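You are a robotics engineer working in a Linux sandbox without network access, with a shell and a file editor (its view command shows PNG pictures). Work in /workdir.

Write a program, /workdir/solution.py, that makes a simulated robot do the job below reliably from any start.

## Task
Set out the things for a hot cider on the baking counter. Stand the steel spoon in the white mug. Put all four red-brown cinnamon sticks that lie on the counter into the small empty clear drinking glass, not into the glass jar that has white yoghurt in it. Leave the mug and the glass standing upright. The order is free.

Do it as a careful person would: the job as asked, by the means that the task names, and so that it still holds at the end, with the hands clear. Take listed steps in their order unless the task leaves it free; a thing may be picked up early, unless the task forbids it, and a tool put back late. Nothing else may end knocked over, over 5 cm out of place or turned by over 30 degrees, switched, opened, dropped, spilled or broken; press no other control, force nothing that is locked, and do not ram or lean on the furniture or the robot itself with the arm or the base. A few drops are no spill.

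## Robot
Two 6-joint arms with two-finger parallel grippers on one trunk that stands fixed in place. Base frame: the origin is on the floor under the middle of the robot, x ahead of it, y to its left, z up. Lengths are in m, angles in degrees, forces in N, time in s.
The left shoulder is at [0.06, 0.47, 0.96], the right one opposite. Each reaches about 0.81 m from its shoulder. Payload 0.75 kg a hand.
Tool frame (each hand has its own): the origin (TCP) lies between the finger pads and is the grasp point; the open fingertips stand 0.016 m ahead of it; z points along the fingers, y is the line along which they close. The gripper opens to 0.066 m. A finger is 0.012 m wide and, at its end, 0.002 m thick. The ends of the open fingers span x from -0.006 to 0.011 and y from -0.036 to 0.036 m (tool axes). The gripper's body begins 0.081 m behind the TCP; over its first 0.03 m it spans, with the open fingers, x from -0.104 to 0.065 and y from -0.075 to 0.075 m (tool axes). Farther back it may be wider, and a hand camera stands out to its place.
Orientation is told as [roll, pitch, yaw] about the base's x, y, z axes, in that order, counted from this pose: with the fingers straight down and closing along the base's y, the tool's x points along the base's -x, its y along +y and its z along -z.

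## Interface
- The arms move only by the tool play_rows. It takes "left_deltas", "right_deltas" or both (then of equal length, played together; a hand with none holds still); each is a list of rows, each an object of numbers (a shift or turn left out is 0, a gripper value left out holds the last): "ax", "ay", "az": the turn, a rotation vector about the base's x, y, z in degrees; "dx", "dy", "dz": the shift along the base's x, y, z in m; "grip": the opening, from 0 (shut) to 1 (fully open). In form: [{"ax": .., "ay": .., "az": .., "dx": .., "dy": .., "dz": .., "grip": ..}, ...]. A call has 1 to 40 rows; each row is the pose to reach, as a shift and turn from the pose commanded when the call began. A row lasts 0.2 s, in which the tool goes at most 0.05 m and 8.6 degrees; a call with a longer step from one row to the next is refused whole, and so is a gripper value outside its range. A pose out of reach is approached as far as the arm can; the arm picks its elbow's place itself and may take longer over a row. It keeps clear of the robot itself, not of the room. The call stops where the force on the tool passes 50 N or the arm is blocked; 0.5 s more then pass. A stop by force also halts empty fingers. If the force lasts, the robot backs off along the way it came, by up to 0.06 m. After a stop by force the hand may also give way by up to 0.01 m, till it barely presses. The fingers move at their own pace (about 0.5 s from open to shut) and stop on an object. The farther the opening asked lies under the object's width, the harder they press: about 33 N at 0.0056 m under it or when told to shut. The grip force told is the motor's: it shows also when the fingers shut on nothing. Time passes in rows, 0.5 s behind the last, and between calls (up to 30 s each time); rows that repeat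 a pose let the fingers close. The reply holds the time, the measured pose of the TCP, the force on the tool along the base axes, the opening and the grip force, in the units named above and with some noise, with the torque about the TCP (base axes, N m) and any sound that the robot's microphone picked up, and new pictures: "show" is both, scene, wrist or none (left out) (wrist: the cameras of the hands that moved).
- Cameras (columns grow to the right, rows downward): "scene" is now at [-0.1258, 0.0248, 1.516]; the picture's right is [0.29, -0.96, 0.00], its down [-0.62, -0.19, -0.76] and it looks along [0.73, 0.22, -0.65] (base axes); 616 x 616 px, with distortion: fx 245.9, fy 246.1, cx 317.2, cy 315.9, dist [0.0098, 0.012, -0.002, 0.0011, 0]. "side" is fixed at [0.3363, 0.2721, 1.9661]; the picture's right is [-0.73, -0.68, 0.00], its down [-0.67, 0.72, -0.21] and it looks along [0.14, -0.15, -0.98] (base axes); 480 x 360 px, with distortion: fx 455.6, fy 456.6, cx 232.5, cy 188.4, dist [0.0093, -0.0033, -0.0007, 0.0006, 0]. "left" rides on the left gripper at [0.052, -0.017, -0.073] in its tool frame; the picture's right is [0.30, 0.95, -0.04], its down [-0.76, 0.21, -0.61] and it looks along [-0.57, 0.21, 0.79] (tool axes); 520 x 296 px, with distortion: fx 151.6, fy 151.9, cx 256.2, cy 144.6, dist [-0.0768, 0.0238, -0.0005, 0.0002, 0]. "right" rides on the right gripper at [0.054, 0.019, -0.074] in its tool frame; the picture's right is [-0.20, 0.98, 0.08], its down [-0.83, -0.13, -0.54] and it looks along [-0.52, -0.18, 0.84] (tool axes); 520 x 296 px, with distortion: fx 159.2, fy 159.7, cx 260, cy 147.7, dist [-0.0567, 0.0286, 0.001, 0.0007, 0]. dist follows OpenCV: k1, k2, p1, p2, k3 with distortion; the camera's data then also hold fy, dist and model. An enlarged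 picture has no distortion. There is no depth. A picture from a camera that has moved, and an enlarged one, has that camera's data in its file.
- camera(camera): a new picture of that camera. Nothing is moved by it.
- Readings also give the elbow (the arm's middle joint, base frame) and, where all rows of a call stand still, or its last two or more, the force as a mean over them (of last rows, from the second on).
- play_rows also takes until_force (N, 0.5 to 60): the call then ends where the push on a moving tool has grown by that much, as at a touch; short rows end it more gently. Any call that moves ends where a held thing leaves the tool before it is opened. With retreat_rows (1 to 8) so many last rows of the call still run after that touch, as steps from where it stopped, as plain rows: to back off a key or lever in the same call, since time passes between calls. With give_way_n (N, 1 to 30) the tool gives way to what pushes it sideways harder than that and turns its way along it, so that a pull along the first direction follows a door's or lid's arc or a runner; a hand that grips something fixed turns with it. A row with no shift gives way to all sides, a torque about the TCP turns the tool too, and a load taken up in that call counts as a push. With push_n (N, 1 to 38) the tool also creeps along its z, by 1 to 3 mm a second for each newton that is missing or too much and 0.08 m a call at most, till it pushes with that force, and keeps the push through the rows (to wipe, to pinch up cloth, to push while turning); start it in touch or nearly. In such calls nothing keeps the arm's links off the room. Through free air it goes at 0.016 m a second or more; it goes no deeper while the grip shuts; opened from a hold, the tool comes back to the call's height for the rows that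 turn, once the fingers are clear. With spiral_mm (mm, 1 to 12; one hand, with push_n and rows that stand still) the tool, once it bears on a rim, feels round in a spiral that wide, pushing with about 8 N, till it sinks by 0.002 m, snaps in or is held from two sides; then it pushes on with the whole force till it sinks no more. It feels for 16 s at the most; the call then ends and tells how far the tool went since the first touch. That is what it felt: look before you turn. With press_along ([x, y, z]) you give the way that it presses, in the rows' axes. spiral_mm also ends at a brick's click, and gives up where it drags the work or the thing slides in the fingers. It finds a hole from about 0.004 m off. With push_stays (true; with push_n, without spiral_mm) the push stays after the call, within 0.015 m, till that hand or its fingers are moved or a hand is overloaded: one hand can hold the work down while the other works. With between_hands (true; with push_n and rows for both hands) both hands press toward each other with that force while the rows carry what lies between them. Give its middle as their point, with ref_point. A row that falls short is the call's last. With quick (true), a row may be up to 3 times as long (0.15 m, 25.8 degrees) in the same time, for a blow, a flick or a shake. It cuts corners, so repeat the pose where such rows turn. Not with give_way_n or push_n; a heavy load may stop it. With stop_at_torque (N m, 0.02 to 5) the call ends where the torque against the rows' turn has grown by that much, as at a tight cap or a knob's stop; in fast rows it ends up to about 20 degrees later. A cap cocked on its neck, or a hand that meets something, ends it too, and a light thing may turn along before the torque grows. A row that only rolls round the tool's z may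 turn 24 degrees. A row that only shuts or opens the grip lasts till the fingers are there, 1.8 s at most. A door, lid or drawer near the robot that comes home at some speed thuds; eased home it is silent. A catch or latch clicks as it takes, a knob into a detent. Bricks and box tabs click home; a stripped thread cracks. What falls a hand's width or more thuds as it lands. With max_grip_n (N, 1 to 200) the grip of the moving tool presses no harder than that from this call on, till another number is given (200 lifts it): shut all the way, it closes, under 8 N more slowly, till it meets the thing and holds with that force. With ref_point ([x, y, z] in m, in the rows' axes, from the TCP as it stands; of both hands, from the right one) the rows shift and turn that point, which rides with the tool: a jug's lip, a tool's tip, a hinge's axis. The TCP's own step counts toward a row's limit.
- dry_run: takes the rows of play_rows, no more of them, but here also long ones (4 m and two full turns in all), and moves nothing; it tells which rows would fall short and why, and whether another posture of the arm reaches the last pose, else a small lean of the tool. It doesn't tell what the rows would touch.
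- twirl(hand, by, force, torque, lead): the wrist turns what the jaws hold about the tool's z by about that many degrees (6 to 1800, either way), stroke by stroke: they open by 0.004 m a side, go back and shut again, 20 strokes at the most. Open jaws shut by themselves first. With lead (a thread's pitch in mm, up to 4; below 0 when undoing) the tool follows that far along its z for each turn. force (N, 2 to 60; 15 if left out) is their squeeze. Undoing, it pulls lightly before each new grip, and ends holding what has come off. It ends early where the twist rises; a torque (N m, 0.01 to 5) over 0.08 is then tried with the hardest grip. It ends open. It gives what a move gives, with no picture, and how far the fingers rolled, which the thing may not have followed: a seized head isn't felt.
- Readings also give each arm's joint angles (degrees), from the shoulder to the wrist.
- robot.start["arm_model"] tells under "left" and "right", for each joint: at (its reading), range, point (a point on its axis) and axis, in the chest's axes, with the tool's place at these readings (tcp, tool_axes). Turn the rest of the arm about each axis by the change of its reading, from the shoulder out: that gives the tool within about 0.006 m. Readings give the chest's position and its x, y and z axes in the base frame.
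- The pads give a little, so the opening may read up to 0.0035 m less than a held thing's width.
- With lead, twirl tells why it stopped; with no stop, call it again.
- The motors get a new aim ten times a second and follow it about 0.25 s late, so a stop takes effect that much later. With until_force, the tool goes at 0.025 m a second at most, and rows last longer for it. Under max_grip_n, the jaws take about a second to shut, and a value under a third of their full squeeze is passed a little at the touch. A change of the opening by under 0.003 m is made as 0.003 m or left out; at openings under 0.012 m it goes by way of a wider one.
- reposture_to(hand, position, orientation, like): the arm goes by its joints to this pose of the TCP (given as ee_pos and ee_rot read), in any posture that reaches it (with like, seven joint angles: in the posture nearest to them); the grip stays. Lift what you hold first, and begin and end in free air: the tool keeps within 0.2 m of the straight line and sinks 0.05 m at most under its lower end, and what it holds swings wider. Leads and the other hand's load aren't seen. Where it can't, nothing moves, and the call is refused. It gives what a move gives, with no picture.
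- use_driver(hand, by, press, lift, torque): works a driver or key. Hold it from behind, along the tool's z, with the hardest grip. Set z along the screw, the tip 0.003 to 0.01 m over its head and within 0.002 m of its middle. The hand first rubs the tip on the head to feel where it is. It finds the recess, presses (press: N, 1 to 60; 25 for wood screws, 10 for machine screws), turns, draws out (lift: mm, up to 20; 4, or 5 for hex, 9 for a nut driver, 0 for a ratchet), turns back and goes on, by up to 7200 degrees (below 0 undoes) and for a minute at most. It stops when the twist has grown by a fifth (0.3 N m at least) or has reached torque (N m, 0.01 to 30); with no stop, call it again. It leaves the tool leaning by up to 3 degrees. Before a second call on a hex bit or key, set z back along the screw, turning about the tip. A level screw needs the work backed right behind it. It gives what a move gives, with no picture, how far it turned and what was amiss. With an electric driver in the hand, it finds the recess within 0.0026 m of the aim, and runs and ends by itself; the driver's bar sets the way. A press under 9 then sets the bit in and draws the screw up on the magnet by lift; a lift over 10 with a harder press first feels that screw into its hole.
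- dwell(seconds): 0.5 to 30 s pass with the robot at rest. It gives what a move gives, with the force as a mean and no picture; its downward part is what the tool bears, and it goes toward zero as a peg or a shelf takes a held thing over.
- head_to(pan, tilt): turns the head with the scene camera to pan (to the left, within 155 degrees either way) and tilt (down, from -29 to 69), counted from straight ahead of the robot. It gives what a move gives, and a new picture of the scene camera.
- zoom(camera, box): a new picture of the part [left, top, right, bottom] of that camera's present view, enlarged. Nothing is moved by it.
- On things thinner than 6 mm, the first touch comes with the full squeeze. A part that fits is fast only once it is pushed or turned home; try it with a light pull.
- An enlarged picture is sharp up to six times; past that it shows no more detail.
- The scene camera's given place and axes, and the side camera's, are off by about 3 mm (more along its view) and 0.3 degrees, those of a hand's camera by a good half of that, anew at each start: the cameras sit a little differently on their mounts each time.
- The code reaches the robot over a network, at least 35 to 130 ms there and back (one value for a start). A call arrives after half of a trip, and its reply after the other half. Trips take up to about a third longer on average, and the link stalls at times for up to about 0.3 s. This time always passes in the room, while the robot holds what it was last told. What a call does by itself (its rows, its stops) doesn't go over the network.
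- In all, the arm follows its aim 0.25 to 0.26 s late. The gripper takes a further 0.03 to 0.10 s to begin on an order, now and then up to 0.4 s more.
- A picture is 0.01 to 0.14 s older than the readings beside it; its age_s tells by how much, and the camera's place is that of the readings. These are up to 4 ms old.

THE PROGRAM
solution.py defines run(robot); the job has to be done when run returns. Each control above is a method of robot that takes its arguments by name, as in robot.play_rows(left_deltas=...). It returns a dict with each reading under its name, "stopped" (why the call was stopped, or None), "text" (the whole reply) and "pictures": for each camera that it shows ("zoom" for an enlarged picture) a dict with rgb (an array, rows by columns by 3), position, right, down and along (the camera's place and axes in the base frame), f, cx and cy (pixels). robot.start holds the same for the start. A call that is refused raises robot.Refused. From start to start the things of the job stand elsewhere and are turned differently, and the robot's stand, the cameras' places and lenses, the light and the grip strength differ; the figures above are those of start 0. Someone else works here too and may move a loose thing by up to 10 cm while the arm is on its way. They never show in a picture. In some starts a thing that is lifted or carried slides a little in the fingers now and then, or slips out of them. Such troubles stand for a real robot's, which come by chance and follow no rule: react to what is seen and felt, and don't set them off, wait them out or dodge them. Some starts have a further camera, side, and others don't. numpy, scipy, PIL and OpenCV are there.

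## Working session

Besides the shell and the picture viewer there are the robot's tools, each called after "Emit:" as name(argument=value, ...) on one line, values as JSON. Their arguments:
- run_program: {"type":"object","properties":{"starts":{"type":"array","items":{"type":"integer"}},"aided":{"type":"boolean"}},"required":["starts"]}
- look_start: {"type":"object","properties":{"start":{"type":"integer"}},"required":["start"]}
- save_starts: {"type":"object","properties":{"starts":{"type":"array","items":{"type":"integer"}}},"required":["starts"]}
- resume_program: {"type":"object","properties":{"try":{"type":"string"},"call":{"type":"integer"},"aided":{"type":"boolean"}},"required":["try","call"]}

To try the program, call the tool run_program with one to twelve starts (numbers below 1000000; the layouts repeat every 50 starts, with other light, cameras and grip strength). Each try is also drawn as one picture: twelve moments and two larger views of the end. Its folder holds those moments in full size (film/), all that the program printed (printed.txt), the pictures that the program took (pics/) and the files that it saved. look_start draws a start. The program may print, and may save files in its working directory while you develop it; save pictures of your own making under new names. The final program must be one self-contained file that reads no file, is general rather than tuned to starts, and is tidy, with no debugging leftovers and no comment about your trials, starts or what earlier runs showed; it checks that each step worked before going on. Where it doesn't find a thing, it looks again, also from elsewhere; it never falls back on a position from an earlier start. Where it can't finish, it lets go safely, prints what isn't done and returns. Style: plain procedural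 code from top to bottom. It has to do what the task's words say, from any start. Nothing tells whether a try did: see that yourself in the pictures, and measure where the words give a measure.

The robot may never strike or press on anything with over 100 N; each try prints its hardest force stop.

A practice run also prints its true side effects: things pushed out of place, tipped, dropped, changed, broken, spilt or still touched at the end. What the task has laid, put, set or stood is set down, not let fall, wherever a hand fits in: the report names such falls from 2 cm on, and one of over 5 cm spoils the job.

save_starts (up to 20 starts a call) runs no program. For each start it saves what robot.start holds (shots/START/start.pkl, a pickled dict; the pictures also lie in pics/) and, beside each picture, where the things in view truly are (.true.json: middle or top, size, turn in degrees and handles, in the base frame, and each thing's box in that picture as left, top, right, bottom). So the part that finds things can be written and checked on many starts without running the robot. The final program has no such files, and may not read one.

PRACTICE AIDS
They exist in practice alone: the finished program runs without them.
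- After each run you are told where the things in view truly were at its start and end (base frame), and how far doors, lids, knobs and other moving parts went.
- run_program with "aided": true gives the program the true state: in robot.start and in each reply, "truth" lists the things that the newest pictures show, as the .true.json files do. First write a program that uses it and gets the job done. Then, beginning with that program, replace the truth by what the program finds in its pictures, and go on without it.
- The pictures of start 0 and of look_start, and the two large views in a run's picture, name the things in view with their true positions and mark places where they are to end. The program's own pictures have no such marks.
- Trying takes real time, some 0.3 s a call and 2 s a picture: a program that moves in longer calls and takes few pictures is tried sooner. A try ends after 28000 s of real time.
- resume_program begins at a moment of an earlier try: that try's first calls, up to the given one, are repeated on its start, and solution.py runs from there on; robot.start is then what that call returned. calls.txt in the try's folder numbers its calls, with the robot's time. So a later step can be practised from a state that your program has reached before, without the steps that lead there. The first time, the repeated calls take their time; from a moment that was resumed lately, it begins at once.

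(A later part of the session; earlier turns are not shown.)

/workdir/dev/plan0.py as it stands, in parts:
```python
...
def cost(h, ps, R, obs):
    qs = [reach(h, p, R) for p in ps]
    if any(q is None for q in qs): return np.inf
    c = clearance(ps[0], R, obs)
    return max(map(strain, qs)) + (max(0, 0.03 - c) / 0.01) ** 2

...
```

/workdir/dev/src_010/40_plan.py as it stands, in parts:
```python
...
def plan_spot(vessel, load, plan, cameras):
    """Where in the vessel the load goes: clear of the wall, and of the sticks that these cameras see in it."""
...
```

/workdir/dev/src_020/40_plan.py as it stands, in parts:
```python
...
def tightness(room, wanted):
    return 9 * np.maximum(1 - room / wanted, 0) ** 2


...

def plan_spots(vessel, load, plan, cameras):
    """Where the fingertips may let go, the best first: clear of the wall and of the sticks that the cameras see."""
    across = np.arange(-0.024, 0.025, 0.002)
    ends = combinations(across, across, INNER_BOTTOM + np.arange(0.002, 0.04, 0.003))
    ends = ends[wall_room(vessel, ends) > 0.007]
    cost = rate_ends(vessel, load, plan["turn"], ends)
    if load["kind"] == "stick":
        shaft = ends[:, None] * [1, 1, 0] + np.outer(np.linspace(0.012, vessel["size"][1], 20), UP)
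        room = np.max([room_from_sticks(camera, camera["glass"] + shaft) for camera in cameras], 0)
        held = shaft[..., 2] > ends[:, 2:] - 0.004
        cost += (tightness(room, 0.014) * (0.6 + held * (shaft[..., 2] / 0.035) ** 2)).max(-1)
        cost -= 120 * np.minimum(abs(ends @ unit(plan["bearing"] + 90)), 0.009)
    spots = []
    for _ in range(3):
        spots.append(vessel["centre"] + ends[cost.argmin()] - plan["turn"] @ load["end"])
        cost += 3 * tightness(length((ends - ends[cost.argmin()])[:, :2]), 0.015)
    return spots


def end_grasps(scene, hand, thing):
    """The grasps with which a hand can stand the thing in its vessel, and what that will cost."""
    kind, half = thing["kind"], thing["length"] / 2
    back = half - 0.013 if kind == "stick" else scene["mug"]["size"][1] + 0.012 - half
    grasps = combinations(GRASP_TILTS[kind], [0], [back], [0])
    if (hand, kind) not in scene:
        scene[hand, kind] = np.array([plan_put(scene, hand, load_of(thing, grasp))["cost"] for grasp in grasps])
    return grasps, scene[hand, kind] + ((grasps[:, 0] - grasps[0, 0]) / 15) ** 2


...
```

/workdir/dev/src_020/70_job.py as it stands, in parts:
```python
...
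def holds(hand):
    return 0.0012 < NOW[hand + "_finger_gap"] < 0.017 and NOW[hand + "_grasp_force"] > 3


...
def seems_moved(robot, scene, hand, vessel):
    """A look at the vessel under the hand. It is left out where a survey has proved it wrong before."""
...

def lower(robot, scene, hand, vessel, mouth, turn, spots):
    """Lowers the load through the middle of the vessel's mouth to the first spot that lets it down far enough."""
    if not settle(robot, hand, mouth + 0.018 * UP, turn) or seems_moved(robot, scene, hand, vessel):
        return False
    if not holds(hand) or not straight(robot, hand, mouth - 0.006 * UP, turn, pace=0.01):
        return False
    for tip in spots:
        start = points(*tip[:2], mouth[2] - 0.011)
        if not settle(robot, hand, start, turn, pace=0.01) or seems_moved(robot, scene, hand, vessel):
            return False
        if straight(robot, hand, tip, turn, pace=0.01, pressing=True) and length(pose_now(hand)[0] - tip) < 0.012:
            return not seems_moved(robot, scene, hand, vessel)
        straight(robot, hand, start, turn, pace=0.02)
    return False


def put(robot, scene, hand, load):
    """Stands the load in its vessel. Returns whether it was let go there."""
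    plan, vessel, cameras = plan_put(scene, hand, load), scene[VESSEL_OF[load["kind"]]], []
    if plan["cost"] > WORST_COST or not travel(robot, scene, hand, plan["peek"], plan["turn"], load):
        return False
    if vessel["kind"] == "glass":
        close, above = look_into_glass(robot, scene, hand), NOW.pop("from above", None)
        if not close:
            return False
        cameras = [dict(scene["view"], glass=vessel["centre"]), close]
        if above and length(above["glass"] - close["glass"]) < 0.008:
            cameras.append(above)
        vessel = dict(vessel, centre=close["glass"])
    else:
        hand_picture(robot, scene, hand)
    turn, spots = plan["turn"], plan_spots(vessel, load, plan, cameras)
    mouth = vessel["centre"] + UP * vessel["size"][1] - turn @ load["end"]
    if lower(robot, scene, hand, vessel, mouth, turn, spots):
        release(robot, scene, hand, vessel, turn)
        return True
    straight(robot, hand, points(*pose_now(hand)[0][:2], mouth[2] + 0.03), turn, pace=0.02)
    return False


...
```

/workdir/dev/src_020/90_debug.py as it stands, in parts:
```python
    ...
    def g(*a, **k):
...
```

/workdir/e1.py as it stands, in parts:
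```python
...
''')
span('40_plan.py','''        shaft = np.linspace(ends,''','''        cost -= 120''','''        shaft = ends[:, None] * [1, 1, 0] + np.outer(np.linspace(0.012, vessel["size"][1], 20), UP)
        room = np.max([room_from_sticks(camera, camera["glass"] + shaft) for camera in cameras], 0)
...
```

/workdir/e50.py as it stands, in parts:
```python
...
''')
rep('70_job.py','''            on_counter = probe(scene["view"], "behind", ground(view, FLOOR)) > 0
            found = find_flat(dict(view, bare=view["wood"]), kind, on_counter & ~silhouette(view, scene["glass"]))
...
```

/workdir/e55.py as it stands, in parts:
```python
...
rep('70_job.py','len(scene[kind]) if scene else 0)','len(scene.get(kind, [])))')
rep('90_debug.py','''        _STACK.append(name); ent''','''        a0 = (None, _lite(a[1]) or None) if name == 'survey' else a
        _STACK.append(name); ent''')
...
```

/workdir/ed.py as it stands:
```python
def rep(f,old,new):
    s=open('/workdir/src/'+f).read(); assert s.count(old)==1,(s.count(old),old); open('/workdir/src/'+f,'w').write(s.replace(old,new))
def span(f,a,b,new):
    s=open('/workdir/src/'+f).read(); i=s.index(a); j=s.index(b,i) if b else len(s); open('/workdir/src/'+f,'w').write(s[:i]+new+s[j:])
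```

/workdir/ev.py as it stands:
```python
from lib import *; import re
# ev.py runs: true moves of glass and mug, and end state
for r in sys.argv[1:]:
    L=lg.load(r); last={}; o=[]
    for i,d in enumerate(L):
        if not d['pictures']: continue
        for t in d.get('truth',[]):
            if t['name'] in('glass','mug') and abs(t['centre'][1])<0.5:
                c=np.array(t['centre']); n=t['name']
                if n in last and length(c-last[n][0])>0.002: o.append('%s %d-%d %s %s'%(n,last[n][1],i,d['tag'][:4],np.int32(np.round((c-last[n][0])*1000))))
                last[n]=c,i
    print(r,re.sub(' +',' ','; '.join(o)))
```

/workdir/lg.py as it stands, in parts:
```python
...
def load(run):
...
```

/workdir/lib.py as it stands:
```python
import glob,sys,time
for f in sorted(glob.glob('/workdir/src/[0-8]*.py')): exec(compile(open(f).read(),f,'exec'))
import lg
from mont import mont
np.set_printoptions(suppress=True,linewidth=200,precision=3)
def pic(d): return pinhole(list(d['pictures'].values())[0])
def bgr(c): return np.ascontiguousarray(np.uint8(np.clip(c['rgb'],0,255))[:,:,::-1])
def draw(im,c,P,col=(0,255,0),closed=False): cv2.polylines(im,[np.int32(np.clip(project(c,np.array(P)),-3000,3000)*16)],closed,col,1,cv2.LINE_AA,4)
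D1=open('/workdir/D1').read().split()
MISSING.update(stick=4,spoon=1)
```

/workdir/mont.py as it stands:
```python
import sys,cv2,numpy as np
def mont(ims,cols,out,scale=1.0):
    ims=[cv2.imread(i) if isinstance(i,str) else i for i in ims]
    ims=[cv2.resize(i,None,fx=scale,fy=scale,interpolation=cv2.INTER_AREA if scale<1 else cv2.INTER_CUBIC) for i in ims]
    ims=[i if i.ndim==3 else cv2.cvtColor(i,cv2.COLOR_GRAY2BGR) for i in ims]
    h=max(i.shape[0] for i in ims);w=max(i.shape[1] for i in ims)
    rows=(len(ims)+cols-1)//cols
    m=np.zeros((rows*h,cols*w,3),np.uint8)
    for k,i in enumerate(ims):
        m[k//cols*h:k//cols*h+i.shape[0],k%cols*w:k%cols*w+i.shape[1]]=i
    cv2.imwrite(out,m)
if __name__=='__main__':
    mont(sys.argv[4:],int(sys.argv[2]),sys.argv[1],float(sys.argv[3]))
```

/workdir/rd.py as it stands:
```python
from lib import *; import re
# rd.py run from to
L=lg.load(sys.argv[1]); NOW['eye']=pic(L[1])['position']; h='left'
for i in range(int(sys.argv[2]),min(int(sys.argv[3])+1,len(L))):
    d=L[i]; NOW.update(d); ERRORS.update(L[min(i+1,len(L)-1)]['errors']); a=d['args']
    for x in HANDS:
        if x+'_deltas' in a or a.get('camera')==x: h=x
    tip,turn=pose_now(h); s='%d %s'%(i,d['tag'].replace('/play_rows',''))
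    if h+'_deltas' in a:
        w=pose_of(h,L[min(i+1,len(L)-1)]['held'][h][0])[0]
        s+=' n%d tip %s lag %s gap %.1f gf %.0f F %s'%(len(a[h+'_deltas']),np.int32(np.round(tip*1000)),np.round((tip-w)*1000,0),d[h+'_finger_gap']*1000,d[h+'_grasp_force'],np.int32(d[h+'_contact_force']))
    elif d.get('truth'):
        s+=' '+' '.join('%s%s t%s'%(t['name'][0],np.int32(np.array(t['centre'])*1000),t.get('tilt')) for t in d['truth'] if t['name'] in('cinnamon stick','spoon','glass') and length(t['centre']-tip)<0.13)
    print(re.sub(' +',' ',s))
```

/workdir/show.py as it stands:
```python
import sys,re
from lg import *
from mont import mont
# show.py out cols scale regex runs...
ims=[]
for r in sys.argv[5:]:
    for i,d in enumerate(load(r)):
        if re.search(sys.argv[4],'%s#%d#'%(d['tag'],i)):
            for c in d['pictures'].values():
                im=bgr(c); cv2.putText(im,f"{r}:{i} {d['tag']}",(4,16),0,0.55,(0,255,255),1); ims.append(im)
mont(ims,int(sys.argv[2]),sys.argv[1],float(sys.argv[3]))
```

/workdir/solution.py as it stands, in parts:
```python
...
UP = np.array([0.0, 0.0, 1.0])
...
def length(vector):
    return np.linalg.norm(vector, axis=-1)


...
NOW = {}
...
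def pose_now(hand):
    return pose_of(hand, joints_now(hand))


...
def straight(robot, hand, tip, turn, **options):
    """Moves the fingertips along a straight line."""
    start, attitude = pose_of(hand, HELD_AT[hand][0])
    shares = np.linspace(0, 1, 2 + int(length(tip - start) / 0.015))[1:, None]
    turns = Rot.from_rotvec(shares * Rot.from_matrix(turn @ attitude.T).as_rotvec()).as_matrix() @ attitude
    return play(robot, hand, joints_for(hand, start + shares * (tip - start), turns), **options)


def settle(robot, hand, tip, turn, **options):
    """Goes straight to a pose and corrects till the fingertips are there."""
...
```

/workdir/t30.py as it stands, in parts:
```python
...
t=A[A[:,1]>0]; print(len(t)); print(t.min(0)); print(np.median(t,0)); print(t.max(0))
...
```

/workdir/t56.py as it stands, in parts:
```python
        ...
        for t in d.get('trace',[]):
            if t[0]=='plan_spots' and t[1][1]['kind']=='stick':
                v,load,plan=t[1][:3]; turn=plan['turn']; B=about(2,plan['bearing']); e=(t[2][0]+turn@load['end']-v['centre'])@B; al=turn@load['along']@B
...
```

```bash
cd /workdir && python3 - <<'EOF'
from ed import *
span('70_job.py','def lower(','def put(','''def lower(robot, scene, hand, vessel, mouth, spot, turn):
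    """Lowers the load to its spot. Sticks may stand as high as the rim, so it hardly moves sideways below that."""
    aside = (spot - mouth) * [1, 1, 0]
    if not settle(robot, hand, mouth + 0.7 * aside + 0.018 * UP, turn) or seems_moved(robot, scene, hand, vessel):
        return False
    if not holds(hand) or not straight(robot, hand, mouth + aside - 0.009 * UP, turn, pace=0.01):
        return False
    if seems_moved(robot, scene, hand, vessel):
        return False
    if straight(robot, hand, spot, turn, pace=0.01, pressing=True) and length(pose_now(hand)[0] - spot) < 0.012:
        return not seems_moved(robot, scene, hand, vessel)
    NOW["blocked"] = aside
    return False


''')
rep('70_job.py','turn, spots = plan["turn"], plan_spots(vessel, load, plan, cameras)','turn, spot = plan["turn"], plan_spot(vessel, load, plan, cameras, NOW.pop("blocked", None))')
rep('70_job.py','mouth, turn, spots):\n        release','mouth, spot, turn):\n        release')
rep('40_plan.py','''def plan_spots(vessel, load, plan, cameras):
    """Where the fingertips may let go, the best first: clear of the wall and of the sticks that the cameras see."""''','''def plan_spot(vessel, load, plan, cameras, blocked):
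    """Where the fingertips let go: clear of the wall, of the sticks that the cameras see and of a blocked way down."""''')
span('40_plan.py','    spots = []\n','\n\ndef end_grasps','''    if blocked is not None:
        cost += 3 * tightness(length((ends - blocked)[:, :2]), 0.015)
    return vessel["centre"] + ends[cost.argmin()] - plan["turn"] @ load["end"]
''')
rep('90_debug.py','plan_spots','plan_spot')
for f in ('t38.py','t44.py','t56.py'):
    s=open(f).read().replace("t[0]=='plan_spots'","t[0].startswith('plan_spot')").replace('t[2][0]','np.reshape(t[2],(-1,3))[0]'); open(f,'w').write(s)
EOF
./mk.sh; grep -n -A18 "^def plan_spot" solution.py
```

```text
1420 solution.py
783:def plan_spot(vessel, load, plan, cameras, blocked):
784-    """Where the fingertips let go: clear of the wall, of the sticks that the cameras see and of a blocked way down."""
785-    across = np.arange(-0.024, 0.025, 0.002)
786-    ends = combinations(across, across, INNER_BOTTOM + np.arange(0.002, 0.04, 0.003))
787-    ends = ends[wall_room(vessel, ends) > 0.007]
788-    cost = rate_ends(vessel, load, plan["turn"], ends)
789-    if load["kind"] == "stick":
790-        shaft = ends[:, None] * [1, 1, 0] + np.outer(np.linspace(0.012, vessel["size"][1], 20), UP)
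791-        room = np.max([room_from_sticks(camera, camera["glass"] + shaft) for camera in cameras], 0)
792-        held = shaft[..., 2] > ends[:, 2:] - 0.004
793-        cost += (tightness(room, 0.014) * (0.6 + held * (shaft[..., 2] / 0.035) ** 2)).max(-1)
794-        cost -= 120 * np.minimum(abs(ends @ unit(plan["bearing"] + 90)), 0.009)
795-    if blocked is not None:
796-        cost += 3 * tightness(length((ends - blocked)[:, :2]), 0.015)
797-    return vessel["centre"] + ends[cost.argmin()] - plan["turn"] @ load["end"]
798-
799-
800-def end_grasps(scene, hand, thing):
801-    """The grasps with which a hand can stand the thing in its vessel, and what that will cost."""
```

Emit:
run_program(starts=[102,110,113,118,28,128,160,129], aided=true)

```text
start 102: the program ran to its end; ended at 407 s after 260 calls; force stops 0; side effects: none; picture: runs/021_start102/film.png
truly, at the start (base frame, m): spoon middle [0.332, -0.218, 0.907], turned -112.0 degrees; mug middle [0.475, -0.057, 0.953], turned 95.0 degrees; cinnamon stick middle [0.355, 0.147, 0.908], turned -116.0 degrees; glass middle [0.509, 0.11, 0.947], turned -55.0 degrees; cinnamon stick middle [0.431, 0.254, 0.908], turned -107.0 degrees; cinnamon stick middle [0.302, 0.205, 0.908], turned -54.0 degrees; cinnamon stick middle [0.395, 0.056, 0.908], turned -29.0 degrees; fruit dryer dial middle [0.573, -0.489, 1.106], turned to 0.0 degrees (shut 0.0, open 90.0); apple ring middle [0.415, -0.331, 0.92], turned 80.0 degrees; fruit dryer door middle [0.579, -0.584, 0.992], turned to 0.0 degrees (shut 0.0, open 110.0); apple ring middle [0.429, -0.254, 0.92], turned 80.0 degrees; apple board middle [0.429, -0.254, 0.91], turned -100.0 degrees; pastry brush middle [0.334, 0.428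, 0.909], turned -82.0 degrees; oil dish middle [0.491, 0.376, 0.922], turned 59.0 degrees; blender dial middle [0.598, 0.207, 0.943], turned to 0.0 degrees (shut 0.0, open 70.0); blender lid middle [0.692, 0.205, 1.192], turned -88.0 degrees
truly, at the end (base frame, m): spoon middle [0.502, -0.078, 0.992], turned -176.0 degrees; mug middle [0.476, -0.055, 0.953], turned 95.0 degrees; cinnamon stick middle [0.509, 0.119, 0.947], turned 86.0 degrees; glass middle [0.509, 0.11, 0.947], turned -55.0 degrees; cinnamon stick middle [0.521, 0.108, 0.948], turned -28.0 degrees; cinnamon stick middle [0.52, 0.122, 0.948], turned -145.0 degrees; cinnamon stick middle [0.504, 0.099, 0.947], turned 150.0 degrees; pastry brush middle [0.334, 0.428, 0.909], turned -82.0 degrees; fruit dryer dial middle [0.573, -0.489, 1.106], turned to 0.0 degrees (shut 0.0, open 90.0); apple ring middle [0.419, -0.332, 0.92], turned 78.0 degrees; oil dish middle [0.491, 0.376, 0.922], turned 59.0 degrees; flour bowl middle [0.5, 0.59, 0.929], turned 106.0 degrees; apple ring middle [0.434, -0.255, 0.92], turned 78.0 degrees; apple board middle [0.436, -0.255, 0.91], turned -102.0 degrees; fruit dryer door middle [0.579, -0.584, 0.992], turned to 0.0 degrees (shut 0.0, open 110.0); pale ale bottle middle [0.599, 0.37, 1.018], turned 130.0 degrees
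truly, parts that move: fruit dryer dial turns from 0 (shut) to 90 (open) degrees: 0 at the start, 0 to 0 on the way, 0 at the end; fruit dryer door turns from 0 (shut) to 110 (open) degrees: 0 at the start, 0 to 0 on the way, 0 at the end; blender dial turns from 0 (shut) to 70 (open) degrees: 0 at the start, 0 to 0 on the way, 0 at the end; yoghurt maker dial turns from 0 (shut) to 90 (open) degrees: 0 at the start, 0 to 0 on the way, 0 at the end; top pan drawer slides from 0 (shut) to 418 (open) mm: 0 at the start, 0 to 0 on the way, 0 at the end; yoghurt maker door turns from 0 (shut) to 110 (open) degrees: 0 at the start, 0 to 0 on the way, 0 at the end; blender whisk turns from 0 (shut) to 360 (open) degrees: -0 at the start, -0 to -0 on the way, -0 at the end

start 110: the program ran to its end; ended at 320 s after 229 calls; force stops 0; side effects: none; picture: runs/021_start110/film.png
truly, at the start (base frame, m): spoon middle [0.412, -0.315, 0.902], turned 78.0 degrees; mug middle [0.605, -0.249, 0.945], turned 103.0 degrees; cinnamon stick middle [0.424, -0.122, 0.903], turned 96.0 degrees; glass middle [0.643, -0.098, 0.941], turned 106.0 degrees; cinnamon stick middle [0.488, -0.013, 0.903], turned -75.0 degrees; cinnamon stick middle [0.495, 0.074, 0.903], turned 162.0 degrees; cinnamon stick middle [0.498, -0.284, 0.903], turned 3.0 degrees; apple ring middle [0.499, -0.389, 0.913], turned 108.0 degrees; flour bowl middle [0.625, 0.448, 0.924], turned 64.0 degrees; yoghurt maker dial middle [0.702, -0.256, 1.071], turned to 0.0 degrees (shut 0.0, open 90.0); peaches tin middle [0.424, -0.535, 0.953], turned 173.0 degrees; rice bowl middle [0.631, 0.573, 0.929], turned 78.0 degrees; pastry brush middle [0.554, 0.269, 0.903], turned -106.0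 degrees; apple ring middle [0.521, -0.455, 0.913], turned 108.0 degrees; apple board middle [0.521, -0.455, 0.904], turned -72.0 degrees
truly, at the end (base frame, m): spoon middle [0.629, -0.271, 0.974], turned 175.0 degrees; mug middle [0.606, -0.249, 0.945], turned 103.0 degrees; cinnamon stick middle [0.638, -0.089, 0.944], turned 171.0 degrees; glass middle [0.642, -0.099, 0.941], turned 105.0 degrees; cinnamon stick middle [0.657, -0.108, 0.945], turned 31.0 degrees; cinnamon stick middle [0.646, -0.115, 0.944], turned 154.0 degrees; cinnamon stick middle [0.653, -0.091, 0.944], turned 171.0 degrees; peaches tin middle [0.424, -0.535, 0.953], turned 173.0 degrees; apple ring middle [0.499, -0.389, 0.913], turned 108.0 degrees; apple ring middle [0.521, -0.455, 0.913], turned 108.0 degrees; apple board middle [0.521, -0.455, 0.904], turned -72.0 degrees; apple ring middle [0.543, -0.521, 0.913], turned 108.0 degrees; fruit dryer dial middle [0.604, -0.688, 1.101], turned to 0.0 degrees (shut 0.0, open 90.0)
truly, parts that move: yoghurt maker dial turns from 0 (shut) to 90 (open) degrees: 0 at the start, 0 to 0 on the way, 0 at the end; fruit dryer dial turns from 0 (shut) to 90 (open) degrees: 0 at the start, 0 to 0 on the way, 0 at the end; blender dial turns from 0 (shut) to 70 (open) degrees: 0 at the start, 0 to 0 on the way, 0 at the end; top pan drawer slides from 0 (shut) to 418 (open) mm: 0 at the start, 0 to 0 on the way, 0 at the end; blender whisk turns from 0 (shut) to 360 (open) degrees: -0 at the start, -0 to -0 on the way, -0 at the end; yoghurt maker door turns from 0 (shut) to 110 (open) degrees: 0 at the start, 0 to 0 on the way, 0 at the end

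start 113: the program ran to its end; ended at 281 s after 197 calls; force stops 0; side effects: none; picture: runs/021_start113/film.png
truly, at the start (base frame, m): spoon middle [0.371, -0.165, 0.894], turned 95.0 degrees; mug middle [0.514, -0.098, 0.942], turned 155.0 degrees; cinnamon stick middle [0.337, -0.023, 0.895], turned -129.0 degrees; glass middle [0.563, 0.009, 0.933], turned -4.0 degrees; cinnamon stick middle [0.429, 0.186, 0.895], turned 19.0 degrees; cinnamon stick middle [0.381, 0.117, 0.895], turned 171.0 degrees; cinnamon stick middle [0.444, 0.025, 0.895], turned -58.0 degrees; fruit dryer dial middle [0.563, -0.522, 1.093], turned to 0.0 degrees (shut 0.0, open 90.0); apple ring middle [0.403, -0.407, 0.907], turned 52.0 degrees; apple ring middle [0.453, -0.344, 0.907], turned 52.0 degrees; apple board middle [0.453, -0.344, 0.897], turned -128.0 degrees; fruit dryer door middle [0.563, -0.618, 0.979], turned to 0.0 degrees (shut 0.0, open 110.0); apple ring middle [0.502, -0.281, 0.907], turned 52.0 degrees; yoghurt maker dial middle [0.624, -0.084, 1.063], turned to 0.0 degrees (shut 0.0, open 90.0); top dryer tray middle [0.689, -0.617, 1.017], slid to 0.0 (shut 0.0, open 0.16); starter jar middle [0.653, -0.353, 0.93], turned -140.0 degrees
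truly, at the end (base frame, m): spoon middle [0.547, -0.104, 0.972], turned -165.0 degrees; mug middle [0.514, -0.098, 0.942], turned 155.0 degrees; cinnamon stick middle [0.559, 0.022, 0.933], turned -159.0 degrees; glass middle [0.563, 0.009, 0.933], turned -4.0 degrees; cinnamon stick middle [0.554, 0.001, 0.933], turned 176.0 degrees; cinnamon stick middle [0.576, 0.006, 0.934], turned -57.0 degrees; cinnamon stick middle [0.548, 0.016, 0.933], turned -160.0 degrees; fruit dryer dial middle [0.563, -0.522, 1.093], turned to 0.0 degrees (shut 0.0, open 90.0); apple ring middle [0.403, -0.407, 0.907], turned 52.0 degrees; pastry brush middle [0.418, 0.46, 0.896], turned -83.0 degrees; apple ring middle [0.453, -0.344, 0.907], turned 52.0 degrees; apple board middle [0.453, -0.344, 0.897], turned -128.0 degrees; fruit dryer door middle [0.563, -0.618, 0.979], turned to 0.0 degrees (shut 0.0, open 110.0); oil dish middle [0.543, 0.45, 0.909], turned 51.0 degrees; flour bowl middle [0.525, 0.627, 0.916], turned 78.0 degrees; apple ring middle [0.502, -0.281, 0.907], turned 52.0 degrees
truly, parts that move: fruit dryer dial turns from 0 (shut) to 90 (open) degrees: 0 at the start, 0 to 0 on the way, 0 at the end; fruit dryer door turns from 0 (shut) to 110 (open) degrees: 0 at the start, 0 to 0 on the way, 0 at the end; yoghurt maker dial turns from 0 (shut) to 90 (open) degrees: 0 at the start, 0 to 0 on the way, 0 at the end; top dryer tray slides from 0 (shut) to 160 (open) mm: 0 at the start, 0 to 0 on the way, 0 at the end; blender dial turns from 0 (shut) to 70 (open) degrees: 0 at the start, 0 to 0 on the way, 0 at the end; top pan drawer slides from 0 (shut) to 418 (open) mm: 0 at the start, 0 to 0 on the way, 0 at the end; blender whisk turns from 0 (shut) to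 360 (open) degrees: -0 at the start, -0 to -0 on the way, -0 at the end; yoghurt maker door turns from 0 (shut) to 110 (open) degrees: 0 at the start, 0 to 0 on the way, 0 at the end

start 118: the program ran to its end; ended at 307 s after 213 calls; force stops 0; side effects: none; picture: runs/021_start118/film.png
truly, at the start (base frame, m): spoon middle [0.392, -0.181, 0.895], turned -92.0 degrees; mug middle [0.581, -0.058, 0.941], turned -71.0 degrees; cinnamon stick middle [0.361, 0.058, 0.897], turned -61.0 degrees; glass middle [0.574, 0.156, 0.935], turned -55.0 degrees; cinnamon stick middle [0.483, 0.177, 0.897], turned 124.0 degrees; cinnamon stick middle [0.4, 0.282, 0.897], turned 40.0 degrees; cinnamon stick middle [0.406, -0.03, 0.897], turned 57.0 degrees; tomatoes tin middle [0.556, -0.401, 0.946], turned -149.0 degrees; fruit dryer dial middle [0.647, -0.485, 1.094], turned to 0.0 degrees (shut 0.0, open 90.0); apple ring middle [0.484, -0.284, 0.908], turned 88.0 degrees; apple ring middle [0.486, -0.212, 0.908], turned 88.0 degrees; apple board middle [0.486, -0.212, 0.898], turned -92.0 degrees; lemonade bottle middle [0.614, -0.269, 0.996], turned -30.0 degrees; fruit dryer door middle [0.659, -0.58, 0.98], turned to 0.0 degrees (shut 0.0, open 110.0); apple ring middle [0.489, -0.141, 0.908], turned 88.0 degrees; yoghurt maker dial middle [0.653, -0.043, 1.064], turned to 0.0 degrees (shut 0.0, open 90.0)
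truly, at the end (base frame, m): spoon middle [0.563, -0.069, 0.975], turned 58.0 degrees; mug middle [0.578, -0.068, 0.941], turned -75.0 degrees; cinnamon stick middle [0.574, 0.147, 0.937], turned 174.0 degrees; glass middle [0.574, 0.156, 0.935], turned -55.0 degrees; cinnamon stick middle [0.586, 0.151, 0.937], turned 37.0 degrees; cinnamon stick middle [0.579, 0.167, 0.937], turned 154.0 degrees; cinnamon stick middle [0.565, 0.164, 0.937], turned -26.0 degrees; pastry brush middle [0.356, 0.509, 0.897], turned -74.0 degrees; flour bowl middle [0.428, 0.575, 0.917], turned 85.0 degrees; fruit dryer dial middle [0.647, -0.485, 1.094], turned to 0.0 degrees (shut 0.0, open 90.0); oil dish middle [0.508, 0.448, 0.908], turned 122.0 degrees; tomatoes tin middle [0.556, -0.401, 0.946], turned -149.0 degrees; apple ring middle [0.484, -0.284, 0.908], turned 88.0 degrees; rice bowl middle [0.479, 0.718, 0.922], turned 82.0 degrees
truly, parts that move: fruit dryer dial turns from 0 (shut) to 90 (open) degrees: 0 at the start, 0 to 0 on the way, 0 at the end; fruit dryer door turns from 0 (shut) to 110 (open) degrees: 0 at the start, 0 to 0 on the way, 0 at the end; yoghurt maker dial turns from 0 (shut) to 90 (open) degrees: 0 at the start, 0 to 0 on the way, 0 at the end; blender dial turns from 0 (shut) to 70 (open) degrees: 0 at the start, 0 to 0 on the way, 0 at the end; blender whisk turns from 0 (shut) to 360 (open) degrees: -0 at the start, -0 to -0 on the way, -0 at the end; top pan drawer slides from 0 (shut) to 418 (open) mm: 0 at the start, 0 to 0 on the way, 0 at the end; yoghurt maker door turns from 0 (shut) to 110 (open) degrees: 0 at the start, 0 to 0 on the way, 0 at the end

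start 28: the program ran to its end; ended at 298 s after 204 calls; force stops 0; side effects: none; picture: runs/021_start28/film.png
truly, at the start (base frame, m): spoon middle [0.347, -0.25, 0.902], turned 101.0 degrees; mug middle [0.539, -0.091, 0.948], turned -95.0 degrees; cinnamon stick middle [0.337, 0.071, 0.903], turned -127.0 degrees; glass middle [0.507, 0.104, 0.941], turned -153.0 degrees; cinnamon stick middle [0.438, 0.141, 0.903], turned -122.0 degrees; cinnamon stick middle [0.342, 0.158, 0.903], turned -118.0 degrees; cinnamon stick middle [0.338, -0.116, 0.903], turned 159.0 degrees; cactus middle [0.464, -0.509, 0.978], turned 62.0 degrees; fruit dryer dial middle [0.578, -0.531, 1.1], turned to 0.0 degrees (shut 0.0, open 90.0); pastry brush middle [0.352, 0.358, 0.903], turned -80.0 degrees; apple ring middle [0.458, -0.373, 0.913], turned 66.0 degrees; oil dish middle [0.464, 0.344, 0.915], turned 82.0 degrees; flour bowl middle [0.513, 0.522, 0.923], turned 93.0 degrees; rice bowl middle [0.428, 0.682, 0.928], turned 62.0 degrees; apple ring middle [0.489, -0.304, 0.913], turned 66.0 degrees; apple board middle [0.489, -0.304, 0.903], turned -114.0 degrees
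truly, at the end (base frame, m): spoon middle [0.561, -0.069, 0.981], turned 171.0 degrees; mug middle [0.539, -0.091, 0.948], turned -95.0 degrees; cinnamon stick middle [0.521, 0.093, 0.943], turned -123.0 degrees; glass middle [0.51, 0.102, 0.941], turned -153.0 degrees; cinnamon stick middle [0.498, 0.092, 0.943], turned -52.0 degrees; cinnamon stick middle [0.509, 0.108, 0.943], turned 4.0 degrees; cinnamon stick middle [0.526, 0.106, 0.943], turned -6.0 degrees; cactus middle [0.464, -0.509, 0.978], turned 62.0 degrees; fruit dryer dial middle [0.578, -0.531, 1.1], turned to 0.0 degrees (shut 0.0, open 90.0); pastry brush middle [0.352, 0.358, 0.903], turned -80.0 degrees; apple ring middle [0.458, -0.373, 0.913], turned 66.0 degrees; oil dish middle [0.464, 0.344, 0.915], turned 82.0 degrees; flour bowl middle [0.513, 0.522, 0.923], turned 93.0 degrees; rice bowl middle [0.428, 0.682, 0.928], turned 62.0 degrees; apple ring middle [0.489, -0.304, 0.913], turned 66.0 degrees; apple board middle [0.489, -0.304, 0.903], turned -114.0 degrees
truly, parts that move: fruit dryer dial turns from 0 (shut) to 90 (open) degrees: 0 at the start, 0 to 0 on the way, 0 at the end; fruit dryer door turns from 0 (shut) to 110 (open) degrees: 0 at the start, 0 to 0 on the way, 0 at the end; yoghurt maker door turns from 0 (shut) to 110 (open) degrees: 0 at the start, 0 to 0 on the way, 0 at the end; yoghurt maker dial turns from 0 (shut) to 90 (open) degrees: 0 at the start, 0 to 0 on the way, 0 at the end; top pan drawer slides from 0 (shut) to 418 (open) mm: 0 at the start, 0 to 0 on the way, 0 at the end; blender dial turns from 0 (shut) to 70 (open) degrees: 0 at the start, 0 to 0 on the way, 0 at the end; blender whisk turns from 0 (shut) to 360 (open) degrees: -0 at the start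, -0 to -0 on the way, -0 at the end

start 128: the program ran to its end; ended at 367 s after 241 calls; force stops 0; side effects: none; picture: runs/021_start128/film.png
truly, at the start (base frame, m): spoon middle [0.347, -0.25, 0.902], turned 101.0 degrees; mug middle [0.539, -0.091, 0.948], turned -95.0 degrees; cinnamon stick middle [0.337, 0.071, 0.903], turned -127.0 degrees; glass middle [0.507, 0.104, 0.941], turned -153.0 degrees; cinnamon stick middle [0.438, 0.141, 0.903], turned -122.0 degrees; cinnamon stick middle [0.342, 0.158, 0.903], turned -118.0 degrees; cinnamon stick middle [0.338, -0.116, 0.903], turned 159.0 degrees; cactus middle [0.464, -0.509, 0.978], turned 62.0 degrees; fruit dryer dial middle [0.578, -0.531, 1.1], turned to 0.0 degrees (shut 0.0, open 90.0); apple ring middle [0.458, -0.373, 0.913], turned 66.0 degrees; apple ring middle [0.489, -0.304, 0.913], turned 66.0 degrees; apple board middle [0.489, -0.304, 0.903], turned -114.0 degrees; pastry brush middle [0.352, 0.358, 0.903], turned -80.0 degrees; fruit dryer door middle [0.584, -0.626, 0.986], turned to 0.0 degrees (shut 0.0, open 110.0); oil dish middle [0.464, 0.344, 0.915], turned 82.0 degrees; apple ring middle [0.519, -0.235, 0.913], turned 66.0 degrees
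truly, at the end (base frame, m): spoon middle [0.561, -0.067, 0.981], turned -159.0 degrees; mug middle [0.539, -0.091, 0.948], turned -95.0 degrees; cinnamon stick middle [0.52, 0.095, 0.943], turned 38.0 degrees; glass middle [0.507, 0.104, 0.941], turned -153.0 degrees; cinnamon stick middle [0.506, 0.097, 0.943], turned -176.0 degrees; cinnamon stick middle [0.507, 0.11, 0.943], turned 6.0 degrees; cinnamon stick middle [0.518, 0.112, 0.943], turned 12.0 degrees; fruit dryer dial middle [0.578, -0.531, 1.1], turned to 0.0 degrees (shut 0.0, open 90.0); cactus middle [0.464, -0.509, 0.978], turned 62.0 degrees; pastry brush middle [0.352, 0.358, 0.903], turned -80.0 degrees; apple ring middle [0.458, -0.373, 0.913], turned 66.0 degrees; oil dish middle [0.464, 0.344, 0.915], turned 82.0 degrees; flour bowl middle [0.513, 0.522, 0.923], turned 93.0 degrees; rice bowl middle [0.428, 0.682, 0.928], turned 62.0 degrees; apple ring middle [0.489, -0.304, 0.913], turned 66.0 degrees; apple board middle [0.489, -0.304, 0.903], turned -114.0 degrees
truly, parts that move: fruit dryer dial turns from 0 (shut) to 90 (open) degrees: 0 at the start, 0 to 0 on the way, 0 at the end; fruit dryer door turns from 0 (shut) to 110 (open) degrees: 0 at the start, 0 to 0 on the way, 0 at the end; yoghurt maker door turns from 0 (shut) to 110 (open) degrees: 0 at the start, 0 to 0 on the way, 0 at the end; yoghurt maker dial turns from 0 (shut) to 90 (open) degrees: 0 at the start, 0 to 0 on the way, 0 at the end; top pan drawer slides from 0 (shut) to 418 (open) mm: 0 at the start, 0 to 0 on the way, 0 at the end; blender dial turns from 0 (shut) to 70 (open) degrees: 0 at the start, 0 to 0 on the way, 0 at the end; blender whisk turns from 0 (shut) to 360 (open) degrees: -0 at the start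, -0 to -0 on the way, -0 at the end; grain mill crank turns from 0 (shut) to 360 (open) degrees: 0 at the start, 0 to 0 on the way, 0 at the end

start 160: the program ran to its end; ended at 345 s after 247 calls; force stops 0; side effects: none; picture: runs/021_start160/film.png
truly, at the start (base frame, m): spoon middle [0.412, -0.315, 0.902], turned 78.0 degrees; mug middle [0.605, -0.249, 0.945], turned 103.0 degrees; cinnamon stick middle [0.424, -0.122, 0.903], turned 96.0 degrees; glass middle [0.643, -0.098, 0.941], turned 106.0 degrees; cinnamon stick middle [0.488, -0.013, 0.903], turned -75.0 degrees; cinnamon stick middle [0.495, 0.074, 0.903], turned 162.0 degrees; cinnamon stick middle [0.498, -0.284, 0.903], turned 3.0 degrees; apple ring middle [0.499, -0.389, 0.913], turned 108.0 degrees; peaches tin middle [0.424, -0.535, 0.953], turned 173.0 degrees; apple ring middle [0.521, -0.455, 0.913], turned 108.0 degrees; apple board middle [0.521, -0.455, 0.904], turned -72.0 degrees; yoghurt maker dial middle [0.702, -0.256, 1.071], turned to 0.0 degrees (shut 0.0, open 90.0); flour bowl middle [0.625, 0.448, 0.924], turned 64.0 degrees; apple ring middle [0.543, -0.521, 0.913], turned 108.0 degrees; rice bowl middle [0.631, 0.573, 0.929], turned 78.0 degrees; pastry brush middle [0.554, 0.269, 0.903], turned -106.0 degrees
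truly, at the end (base frame, m): spoon middle [0.627, -0.264, 0.975], turned -167.0 degrees; mug middle [0.605, -0.249, 0.945], turned 103.0 degrees; cinnamon stick middle [0.634, -0.087, 0.944], turned -18.0 degrees; glass middle [0.64, -0.1, 0.941], turned 106.0 degrees; cinnamon stick middle [0.649, -0.107, 0.944], turned 163.0 degrees; cinnamon stick middle [0.625, -0.109, 0.944], turned 16.0 degrees; cinnamon stick middle [0.645, -0.093, 0.944], turned -17.0 degrees; peaches tin middle [0.424, -0.535, 0.953], turned 173.0 degrees; apple ring middle [0.499, -0.389, 0.913], turned 108.0 degrees; apple ring middle [0.521, -0.455, 0.913], turned 108.0 degrees; apple board middle [0.521, -0.455, 0.904], turned -72.0 degrees; apple ring middle [0.543, -0.521, 0.913], turned 108.0 degrees; fruit dryer dial middle [0.604, -0.688, 1.101], turned to 0.0 degrees (shut 0.0, open 90.0)
truly, parts that move: yoghurt maker dial turns from 0 (shut) to 90 (open) degrees: 0 at the start, 0 to 0 on the way, 0 at the end; yoghurt maker door turns from 0 (shut) to 110 (open) degrees: 0 at the start, 0 to 0 on the way, 0 at the end; fruit dryer dial turns from 0 (shut) to 90 (open) degrees: 0 at the start, 0 to 0 on the way, 0 at the end; blender dial turns from 0 (shut) to 70 (open) degrees: 0 at the start, 0 to 0 on the way, 0 at the end; top pan drawer slides from 0 (shut) to 418 (open) mm: 0 at the start, 0 to 0 on the way, 0 at the end; blender whisk turns from 0 (shut) to 360 (open) degrees: -0 at the start, -0 to -0 on the way, -0 at the end

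start 129: the program ran to its end; ended at 288 s after 203 calls; force stops 0; side effects: none; picture: runs/021_start129/film.png
truly, at the start (base frame, m): spoon middle [0.413, -0.286, 0.906], turned 85.0 degrees; mug middle [0.582, -0.193, 0.956], turned -116.0 degrees; cinnamon stick middle [0.432, -0.036, 0.907], turned -99.0 degrees; glass middle [0.551, -0.044, 0.946], turned -126.0 degrees; cinnamon stick middle [0.491, 0.03, 0.907], turned -86.0 degrees; cinnamon stick middle [0.461, 0.167, 0.907], turned 34.0 degrees; cinnamon stick middle [0.452, -0.107, 0.907], turned -8.0 degrees; sea salt box middle [0.42, -0.569, 0.977], turned 47.0 degrees; apple ring middle [0.529, -0.452, 0.918], turned 98.0 degrees; apple ring middle [0.518, -0.379, 0.918], turned 98.0 degrees; apple board middle [0.529, -0.452, 0.908], turned -82.0 degrees; pastry brush middle [0.485, 0.344, 0.908], turned -87.0 degrees; apple ring middle [0.539, -0.524, 0.918], turned 98.0 degrees; fruit dryer dial middle [0.618, -0.64, 1.105], turned to 0.0 degrees (shut 0.0, open 90.0); flour bowl middle [0.602, 0.441, 0.927], turned 84.0 degrees; rice bowl middle [0.608, 0.596, 0.932], turned 64.0 degrees
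truly, at the end (base frame, m): spoon middle [0.612, -0.166, 0.989], turned -164.0 degrees; mug middle [0.583, -0.193, 0.956], turned -116.0 degrees; cinnamon stick middle [0.569, -0.042, 0.948], turned 12.0 degrees; glass middle [0.551, -0.044, 0.946], turned -126.0 degrees; cinnamon stick middle [0.559, -0.029, 0.948], turned 160.0 degrees; cinnamon stick middle [0.555, -0.06, 0.949], turned 28.0 degrees; cinnamon stick middle [0.548, -0.042, 0.944], turned -88.0 degrees; sea salt box middle [0.42, -0.569, 0.977], turned 47.0 degrees; apple ring middle [0.529, -0.452, 0.918], turned 98.0 degrees; apple ring middle [0.518, -0.379, 0.918], turned 98.0 degrees; pastry brush middle [0.485, 0.344, 0.908], turned -87.0 degrees; apple board middle [0.529, -0.452, 0.908], turned -82.0 degrees; fruit dryer dial middle [0.618, -0.64, 1.105], turned to 0.0 degrees (shut 0.0, open 90.0); apple ring middle [0.539, -0.524, 0.918], turned 98.0 degrees
truly, parts that move: fruit dryer dial turns from 0 (shut) to 90 (open) degrees: 0 at the start, 0 to 0 on the way, 0 at the end; fruit dryer door turns from 0 (shut) to 110 (open) degrees: 0 at the start, 0 to 0 on the way, 0 at the end; yoghurt maker dial turns from 0 (shut) to 90 (open) degrees: 0 at the start, 0 to 0 on the way, 0 at the end; yoghurt maker door turns from 0 (shut) to 110 (open) degrees: 0 at the start, 0 to 0 on the way, 0 at the end; blender dial turns from 0 (shut) to 70 (open) degrees: 0 at the start, 0 to 0 on the way, 0 at the end; top pan drawer slides from 0 (shut) to 418 (open) mm: 0 at the start, 0 to 0 on the way, 0 at the end; blender whisk turns from 0 (shut) to 360 (open) degrees: -0 at the start, -0 to -0 on the way, -0 at the end
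```

```bash
cd /workdir; R="21.102 21.110 21.113 21.118 21.28 21.128 21.160 21.129"; cat runs/021*/printed.txt; python3 ev.py $R; python3 sm.py 21.102 21.128 21.160; grep "STOPPED\|SOUND" runs/021*/trace.txt; python3 rd.py 21.118 190 203 | cut -c1-130
```

```text
21.102 mug 249-254 surv [1 2 0]
21.110 
21.113 
21.118 mug 202-207 surv [ -3 -10 0]
21.28 glass 73-75 put/ [ 3 -2 0]
21.128 
21.160 glass 181-183 put/ [-3 -2 0]
21.129 
21.102 261 
 10 S4/1 l c1 st t45 s-12 f0.89 f0.87 g19.2/4 g10.2/14 take+ p1 v0.87 v0.78 put+
 50 S3/1 ch l c1 st t45 s0 f0.90 f0.88 g17.6/2 g10.2/11 take+ p1 v0.79 v0.79 put+
 91 S2/1 ch l c2 st t45 s-12 f0.85 f0.85 g30.1/9 g10.2/14 take+ p1 v0.83 v0.75 put+
 131 S1/1 ch l c2 st t38 s-12 f0.94 f- take-
 144 S1/1 Rl c4 st t13 s0 f0.93 f0.93 g26.2/8 g10.6/9 take+ lay-
 171 S1/1 l c1 st t45 s0 f0.92 f0.88 g26.9/10 g10.2/11 take+ p1 v0.83 v0.75 put+
 211 S0/1 ch - cinf r c0 sp t15 s0 f0.87 f0.85 g9.9/32 STOP221(stopped in row) take-
 230 S0/1 r c1 sp t5 s10 f0.91 f0.89 g9.6/32 take+ p0 put+
 260 S0/0 ch - cinf
21.128 242 
 10 S4/1 l c1 st t45 s0 f0.81 f0.78 g20.0/6 g10.4/10 take+ p1 v0.84 v0.69 put+
 51 S3/1 ch l c1 st t45 s-12 f0.79 f0.73 g29.8/8 g10.0/13 take+ p1 v0.83 v0.68 put+
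 92 S2/1 ch l c1 st t45 s0 f0.85 f0.81 g22.4/8 g10.2/10 take+ p1 v0.80 v0.68 put+
 132 S1/1 ch l c1 st t45 s0 f0.74 f- take-
 145 S1/1 Rl c4 st t0 s0 f0.72 f0.71 g20.6/7 g10.4/10 take+ lay-
 173 S1/1 l c1 st t45 s0 f0.79 f0.72 g21.8/8 g10.2/11 take+ p1 v0.81 v0.67 put+
 213 S0/1 ch - cinf r c1 sp t25 s0 f0.72 f0.70 g10.0/33 take+ p-0 put+
 241 S0/0 ch - cinf
21.160 248 
 10 S4/1 r c1 st t45 s-12 f0.81 f0.79 g20.7/6 g10.5/11 take+ p1 v0.75 v0.68 put+
 51 S3/1 ch r c2 st t38 s0 f0.74 f0.65 g20.7/8 g10.2/12 take+ p1 v0.65 v0.72 put+
 91 S2/1 ch r c3 st t38 s-12 f0.85 f0.81 g19.7/4 g10.2/14 take+ p1 v0.64 v0.67 put+
 131 S1/1 ch Rl c4 st t26 s0 f0.94 f0.94 g20.1/6 g10.5/7 take+ lay-
 161 S1/1 r c1 st t45 s0 f0.70 f0.67 g17.0/0 g10.5/10 take+ p1 v0.70 v0.67 put+
 200 S0/1 ch - cinf r c3 sp t25 s-10 f0.79 f0.74 g9.2/32 take+ p-0 STOP210(stopped in row) put-
 219 S0/1 r c10 sp t25 s-10 f0.78 f0.71 g9.2/33 take+ p-0 put+
 247 S0/0 ch - cinf
runs/021_start102/trace.txt:221 STOPPED take/straight/play_rows stopped in row 4 (right hand): the held thing left the tool; the commanded pose is now the measured one
runs/021_start118/trace.txt:176 STOPPED take/straight/play_rows stopped in row 3 (right hand): the held thing left the tool; the commanded pose is now the measured one
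runs/021_start160/trace.txt:210 STOPPED put/travel/play_rows stopped in row 5 (right hand): the held thing left the tool; the commanded pose is now the measured one
190 take/settle n2 tip [ 386 -152 919] lag [0. 0. 0.] gap 31.1 gf 0 F [2 4 4]
191 take/touch_down n2 tip [ 386 -153 906] lag [-0. 0. 6.] gap 31.1 gf 1 F [ 4 8 13]
192 take/set_fingers n3 tip [ 384 -153 906] lag [-2. 0. 6.] gap 10.1 gf 21 F [ 3 11 17]
193 take/straight n3 tip [ 385 -152 925] lag [0. 0. 0.] gap 10.1 gf 21 F [ 0 0 -8]
194 take/straight n3 tip [ 387 -152 965] lag [0. 0. 0.] gap 10.1 gf 21 F [ 0 0 -9]
195 put/travel n27 tip [ 563 -49 1133] lag [0. 0. 0.] gap 10.1 gf 20 F [26 14 7]
196 put/cameraright s[ 570 -47 1113] t95
197 put/settle n1 tip [ 561 -49 1126] lag [0. 0. 0.] gap 10.1 gf 21 F [27 13 7]
198 put/seems_moved/zoomscene s[ 568 -47 1106] t95
199 put/straight n4 tip [ 561 -48 1100] lag [0. 0. 0.] gap 10.1 gf 21 F [24 12 4]
200 put/seems_moved/zoomscene s[ 567 -46 1078] t95
201 put/straight n15 tip [ 563 -50 1015] lag [ 1. -1. -2.] gap 10.1 gf 21 F [2 0 6]
202 put/seems_moved/zoomscene s[570 -47 994] t95
203 put/release n3 tip [ 563 -49 1015] lag [ 1. -1. -2.] gap 30.0 gf 0 F [2 2 3]
```

```bash
cd /workdir && python3 rd.py 21.118 203 206 | cut -c1-130;  python3 rd.py 21.118 172 177 | cut -c1-130; python3 rd.py 21.102 217 222 | cut -c1-130; python3 rd.py 21.160 205 211 | cut -c1-130; python3 - <<'EOF'
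from lib import *; import pickle
n={'stick':0,'spoon':0}
for run in sorted(glob.glob('runs/01[3-9]*/log.pkl')+glob.glob('runs/02*/log.pkl')):
    L=pickle.load(open(run,'rb'))
    for i,d in enumerate(L):
        for t in d.get('trace',[]):
            if t[0]=='plan_next' and 'thing' in t[2]: k=t[2]['thing']['kind']; g=t[2]['grasp']; n[k]+=1
        if d.get('stopped'): print(run[5:-8],i,k,g.round(2),d['tag'][:-10],len(list(d['args'].values())[0]),d['stopped'][11:50])
print(n)
EOF
python3 show.py v/a.png 3 0.6 '#(202|211)#' 21.118
```

```text
203 put/release n3 tip [ 563 -49 1015] lag [ 1. -1. -2.] gap 30.0 gf 0 F [2 2 3]
204 put/release n6 tip [ 548 -90 1060] lag [0. 0. 0.] gap 30.0 gf 0 F [18 10 0]
205 go_to_rest/travel n25 tip [ 260 -471 1210] lag [0. 0. 0.] gap 30.0 gf 0 F [ -7 1 -10]
206 go_to_rest/set_fingers n3 tip [ 261 -471 1210] lag [ 1. -1. -0.] gap 66.1 gf 0 F [-6 -1 -7]
172 take/settle n2 tip [ 388 -162 918] lag [0. 0. 0.] gap 31.1 gf 0 F [2 2 5]
173 take/touch_down n2 tip [ 387 -162 904] lag [ 1. -1. 4.] gap 30.8 gf 0 F [ 8 10 16]
174 take/set_fingers n3 tip [ 387 -161 904] lag [0. 0. 4.] gap 9.8 gf 21 F [ 7 10 16]
175 take/straight n3 tip [ 385 -161 923] lag [0. 0. 0.] gap 9.8 gf 21 F [ 0 0 -8]
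176 take/straight n3 tip [ 389 -162 965] lag [0. 0. 0.] gap 0.0 gf 17 F [4 5 2]
177 go_to_rest/travel n24 tip [ 261 -469 1220] lag [0. 0. 0.] gap 0.0 gf 16 F [ 9 0 13]
217 take/settle n2 tip [ 345 -209 917] lag [0. 0. 0.] gap 28.2 gf 0 F [2 4 6]
218 take/touch_down n2 tip [ 346 -210 902] lag [-0. -0. 6.] gap 28.2 gf 0 F [ 6 9 21]
219 take/set_fingers n3 tip [ 345 -210 902] lag [-1. 0. 6.] gap 9.9 gf 32 F [ 5 10 21]
220 take/straight n3 tip [ 345 -211 919] lag [0. 0. 0.] gap 9.9 gf 32 F [-1 0 -9]
221 take/straight n4 tip [ 388 -208 964] lag [0. 0. 0.] gap 0.0 gf 26 F [7 8 4]
222 go_to_rest/travel n24 tip [ 261 -471 1217] lag [0. 0. 0.] gap 0.0 gf 25 F [ 2 2 -8]
205 take/settle n2 tip [ 407 -337 919] lag [0. 0. 0.] gap 29.9 gf 0 F [2 0 7]
206 take/touch_down n2 tip [ 408 -336 904] lag [ 1. -1. 5.] gap 30.9 gf 2 F [ 0 -7 25]
207 take/set_fingers n3 tip [ 408 -334 904] lag [1. 2. 5.] gap 9.2 gf 32 F [-4 -2 15]
208 take/straight n3 tip [ 405 -336 921] lag [0. 0. 0.] gap 9.2 gf 33 F [ 0 0 -11]
209 take/straight n3 tip [ 408 -335 962] lag [0. 0. 0.] gap 9.2 gf 33 F [ 0 0 -9]
210 put/travel n28 tip [ 459 -321 1049] lag [0. 0. 0.] gap 0.0 gf 26 F [1 0 0]
211 go_to_rest/travel n24 tip [ 262 -470 1218] lag [0. 0. 0.] gap 0.0 gf 26 F [ 9 0 14]
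013_start59 158 spoon [ 15.   -10.     0.02] put/travel 40 row 8 (right hand): the held thing left
013_start59 176 spoon [25.    0.    0.02] go_to_rest/travel 24 row 1 (right hand): the held thing left
017_start21 164 spoon [ 5.   10.    0.02] take/straight 4 row 1 (right hand): the held thing left
020_start101 231 spoon [15.    0.    0.02  0.  ] take/straight 4 row 4 (left hand): the held thing left 
021_start102 221 spoon [15.    0.    0.01  0.  ] take/straight 4 row 4 (right hand): the held thing left
021_start118 176 spoon [25.   10.    0.01  0.  ] take/straight 3 row 3 (right hand): the held thing left
021_start160 210 spoon [ 25.   -10.     0.02   0.  ] put/travel 28 row 5 (right hand): the held thing left
{'stick': 278, 'spoon': 68}
```

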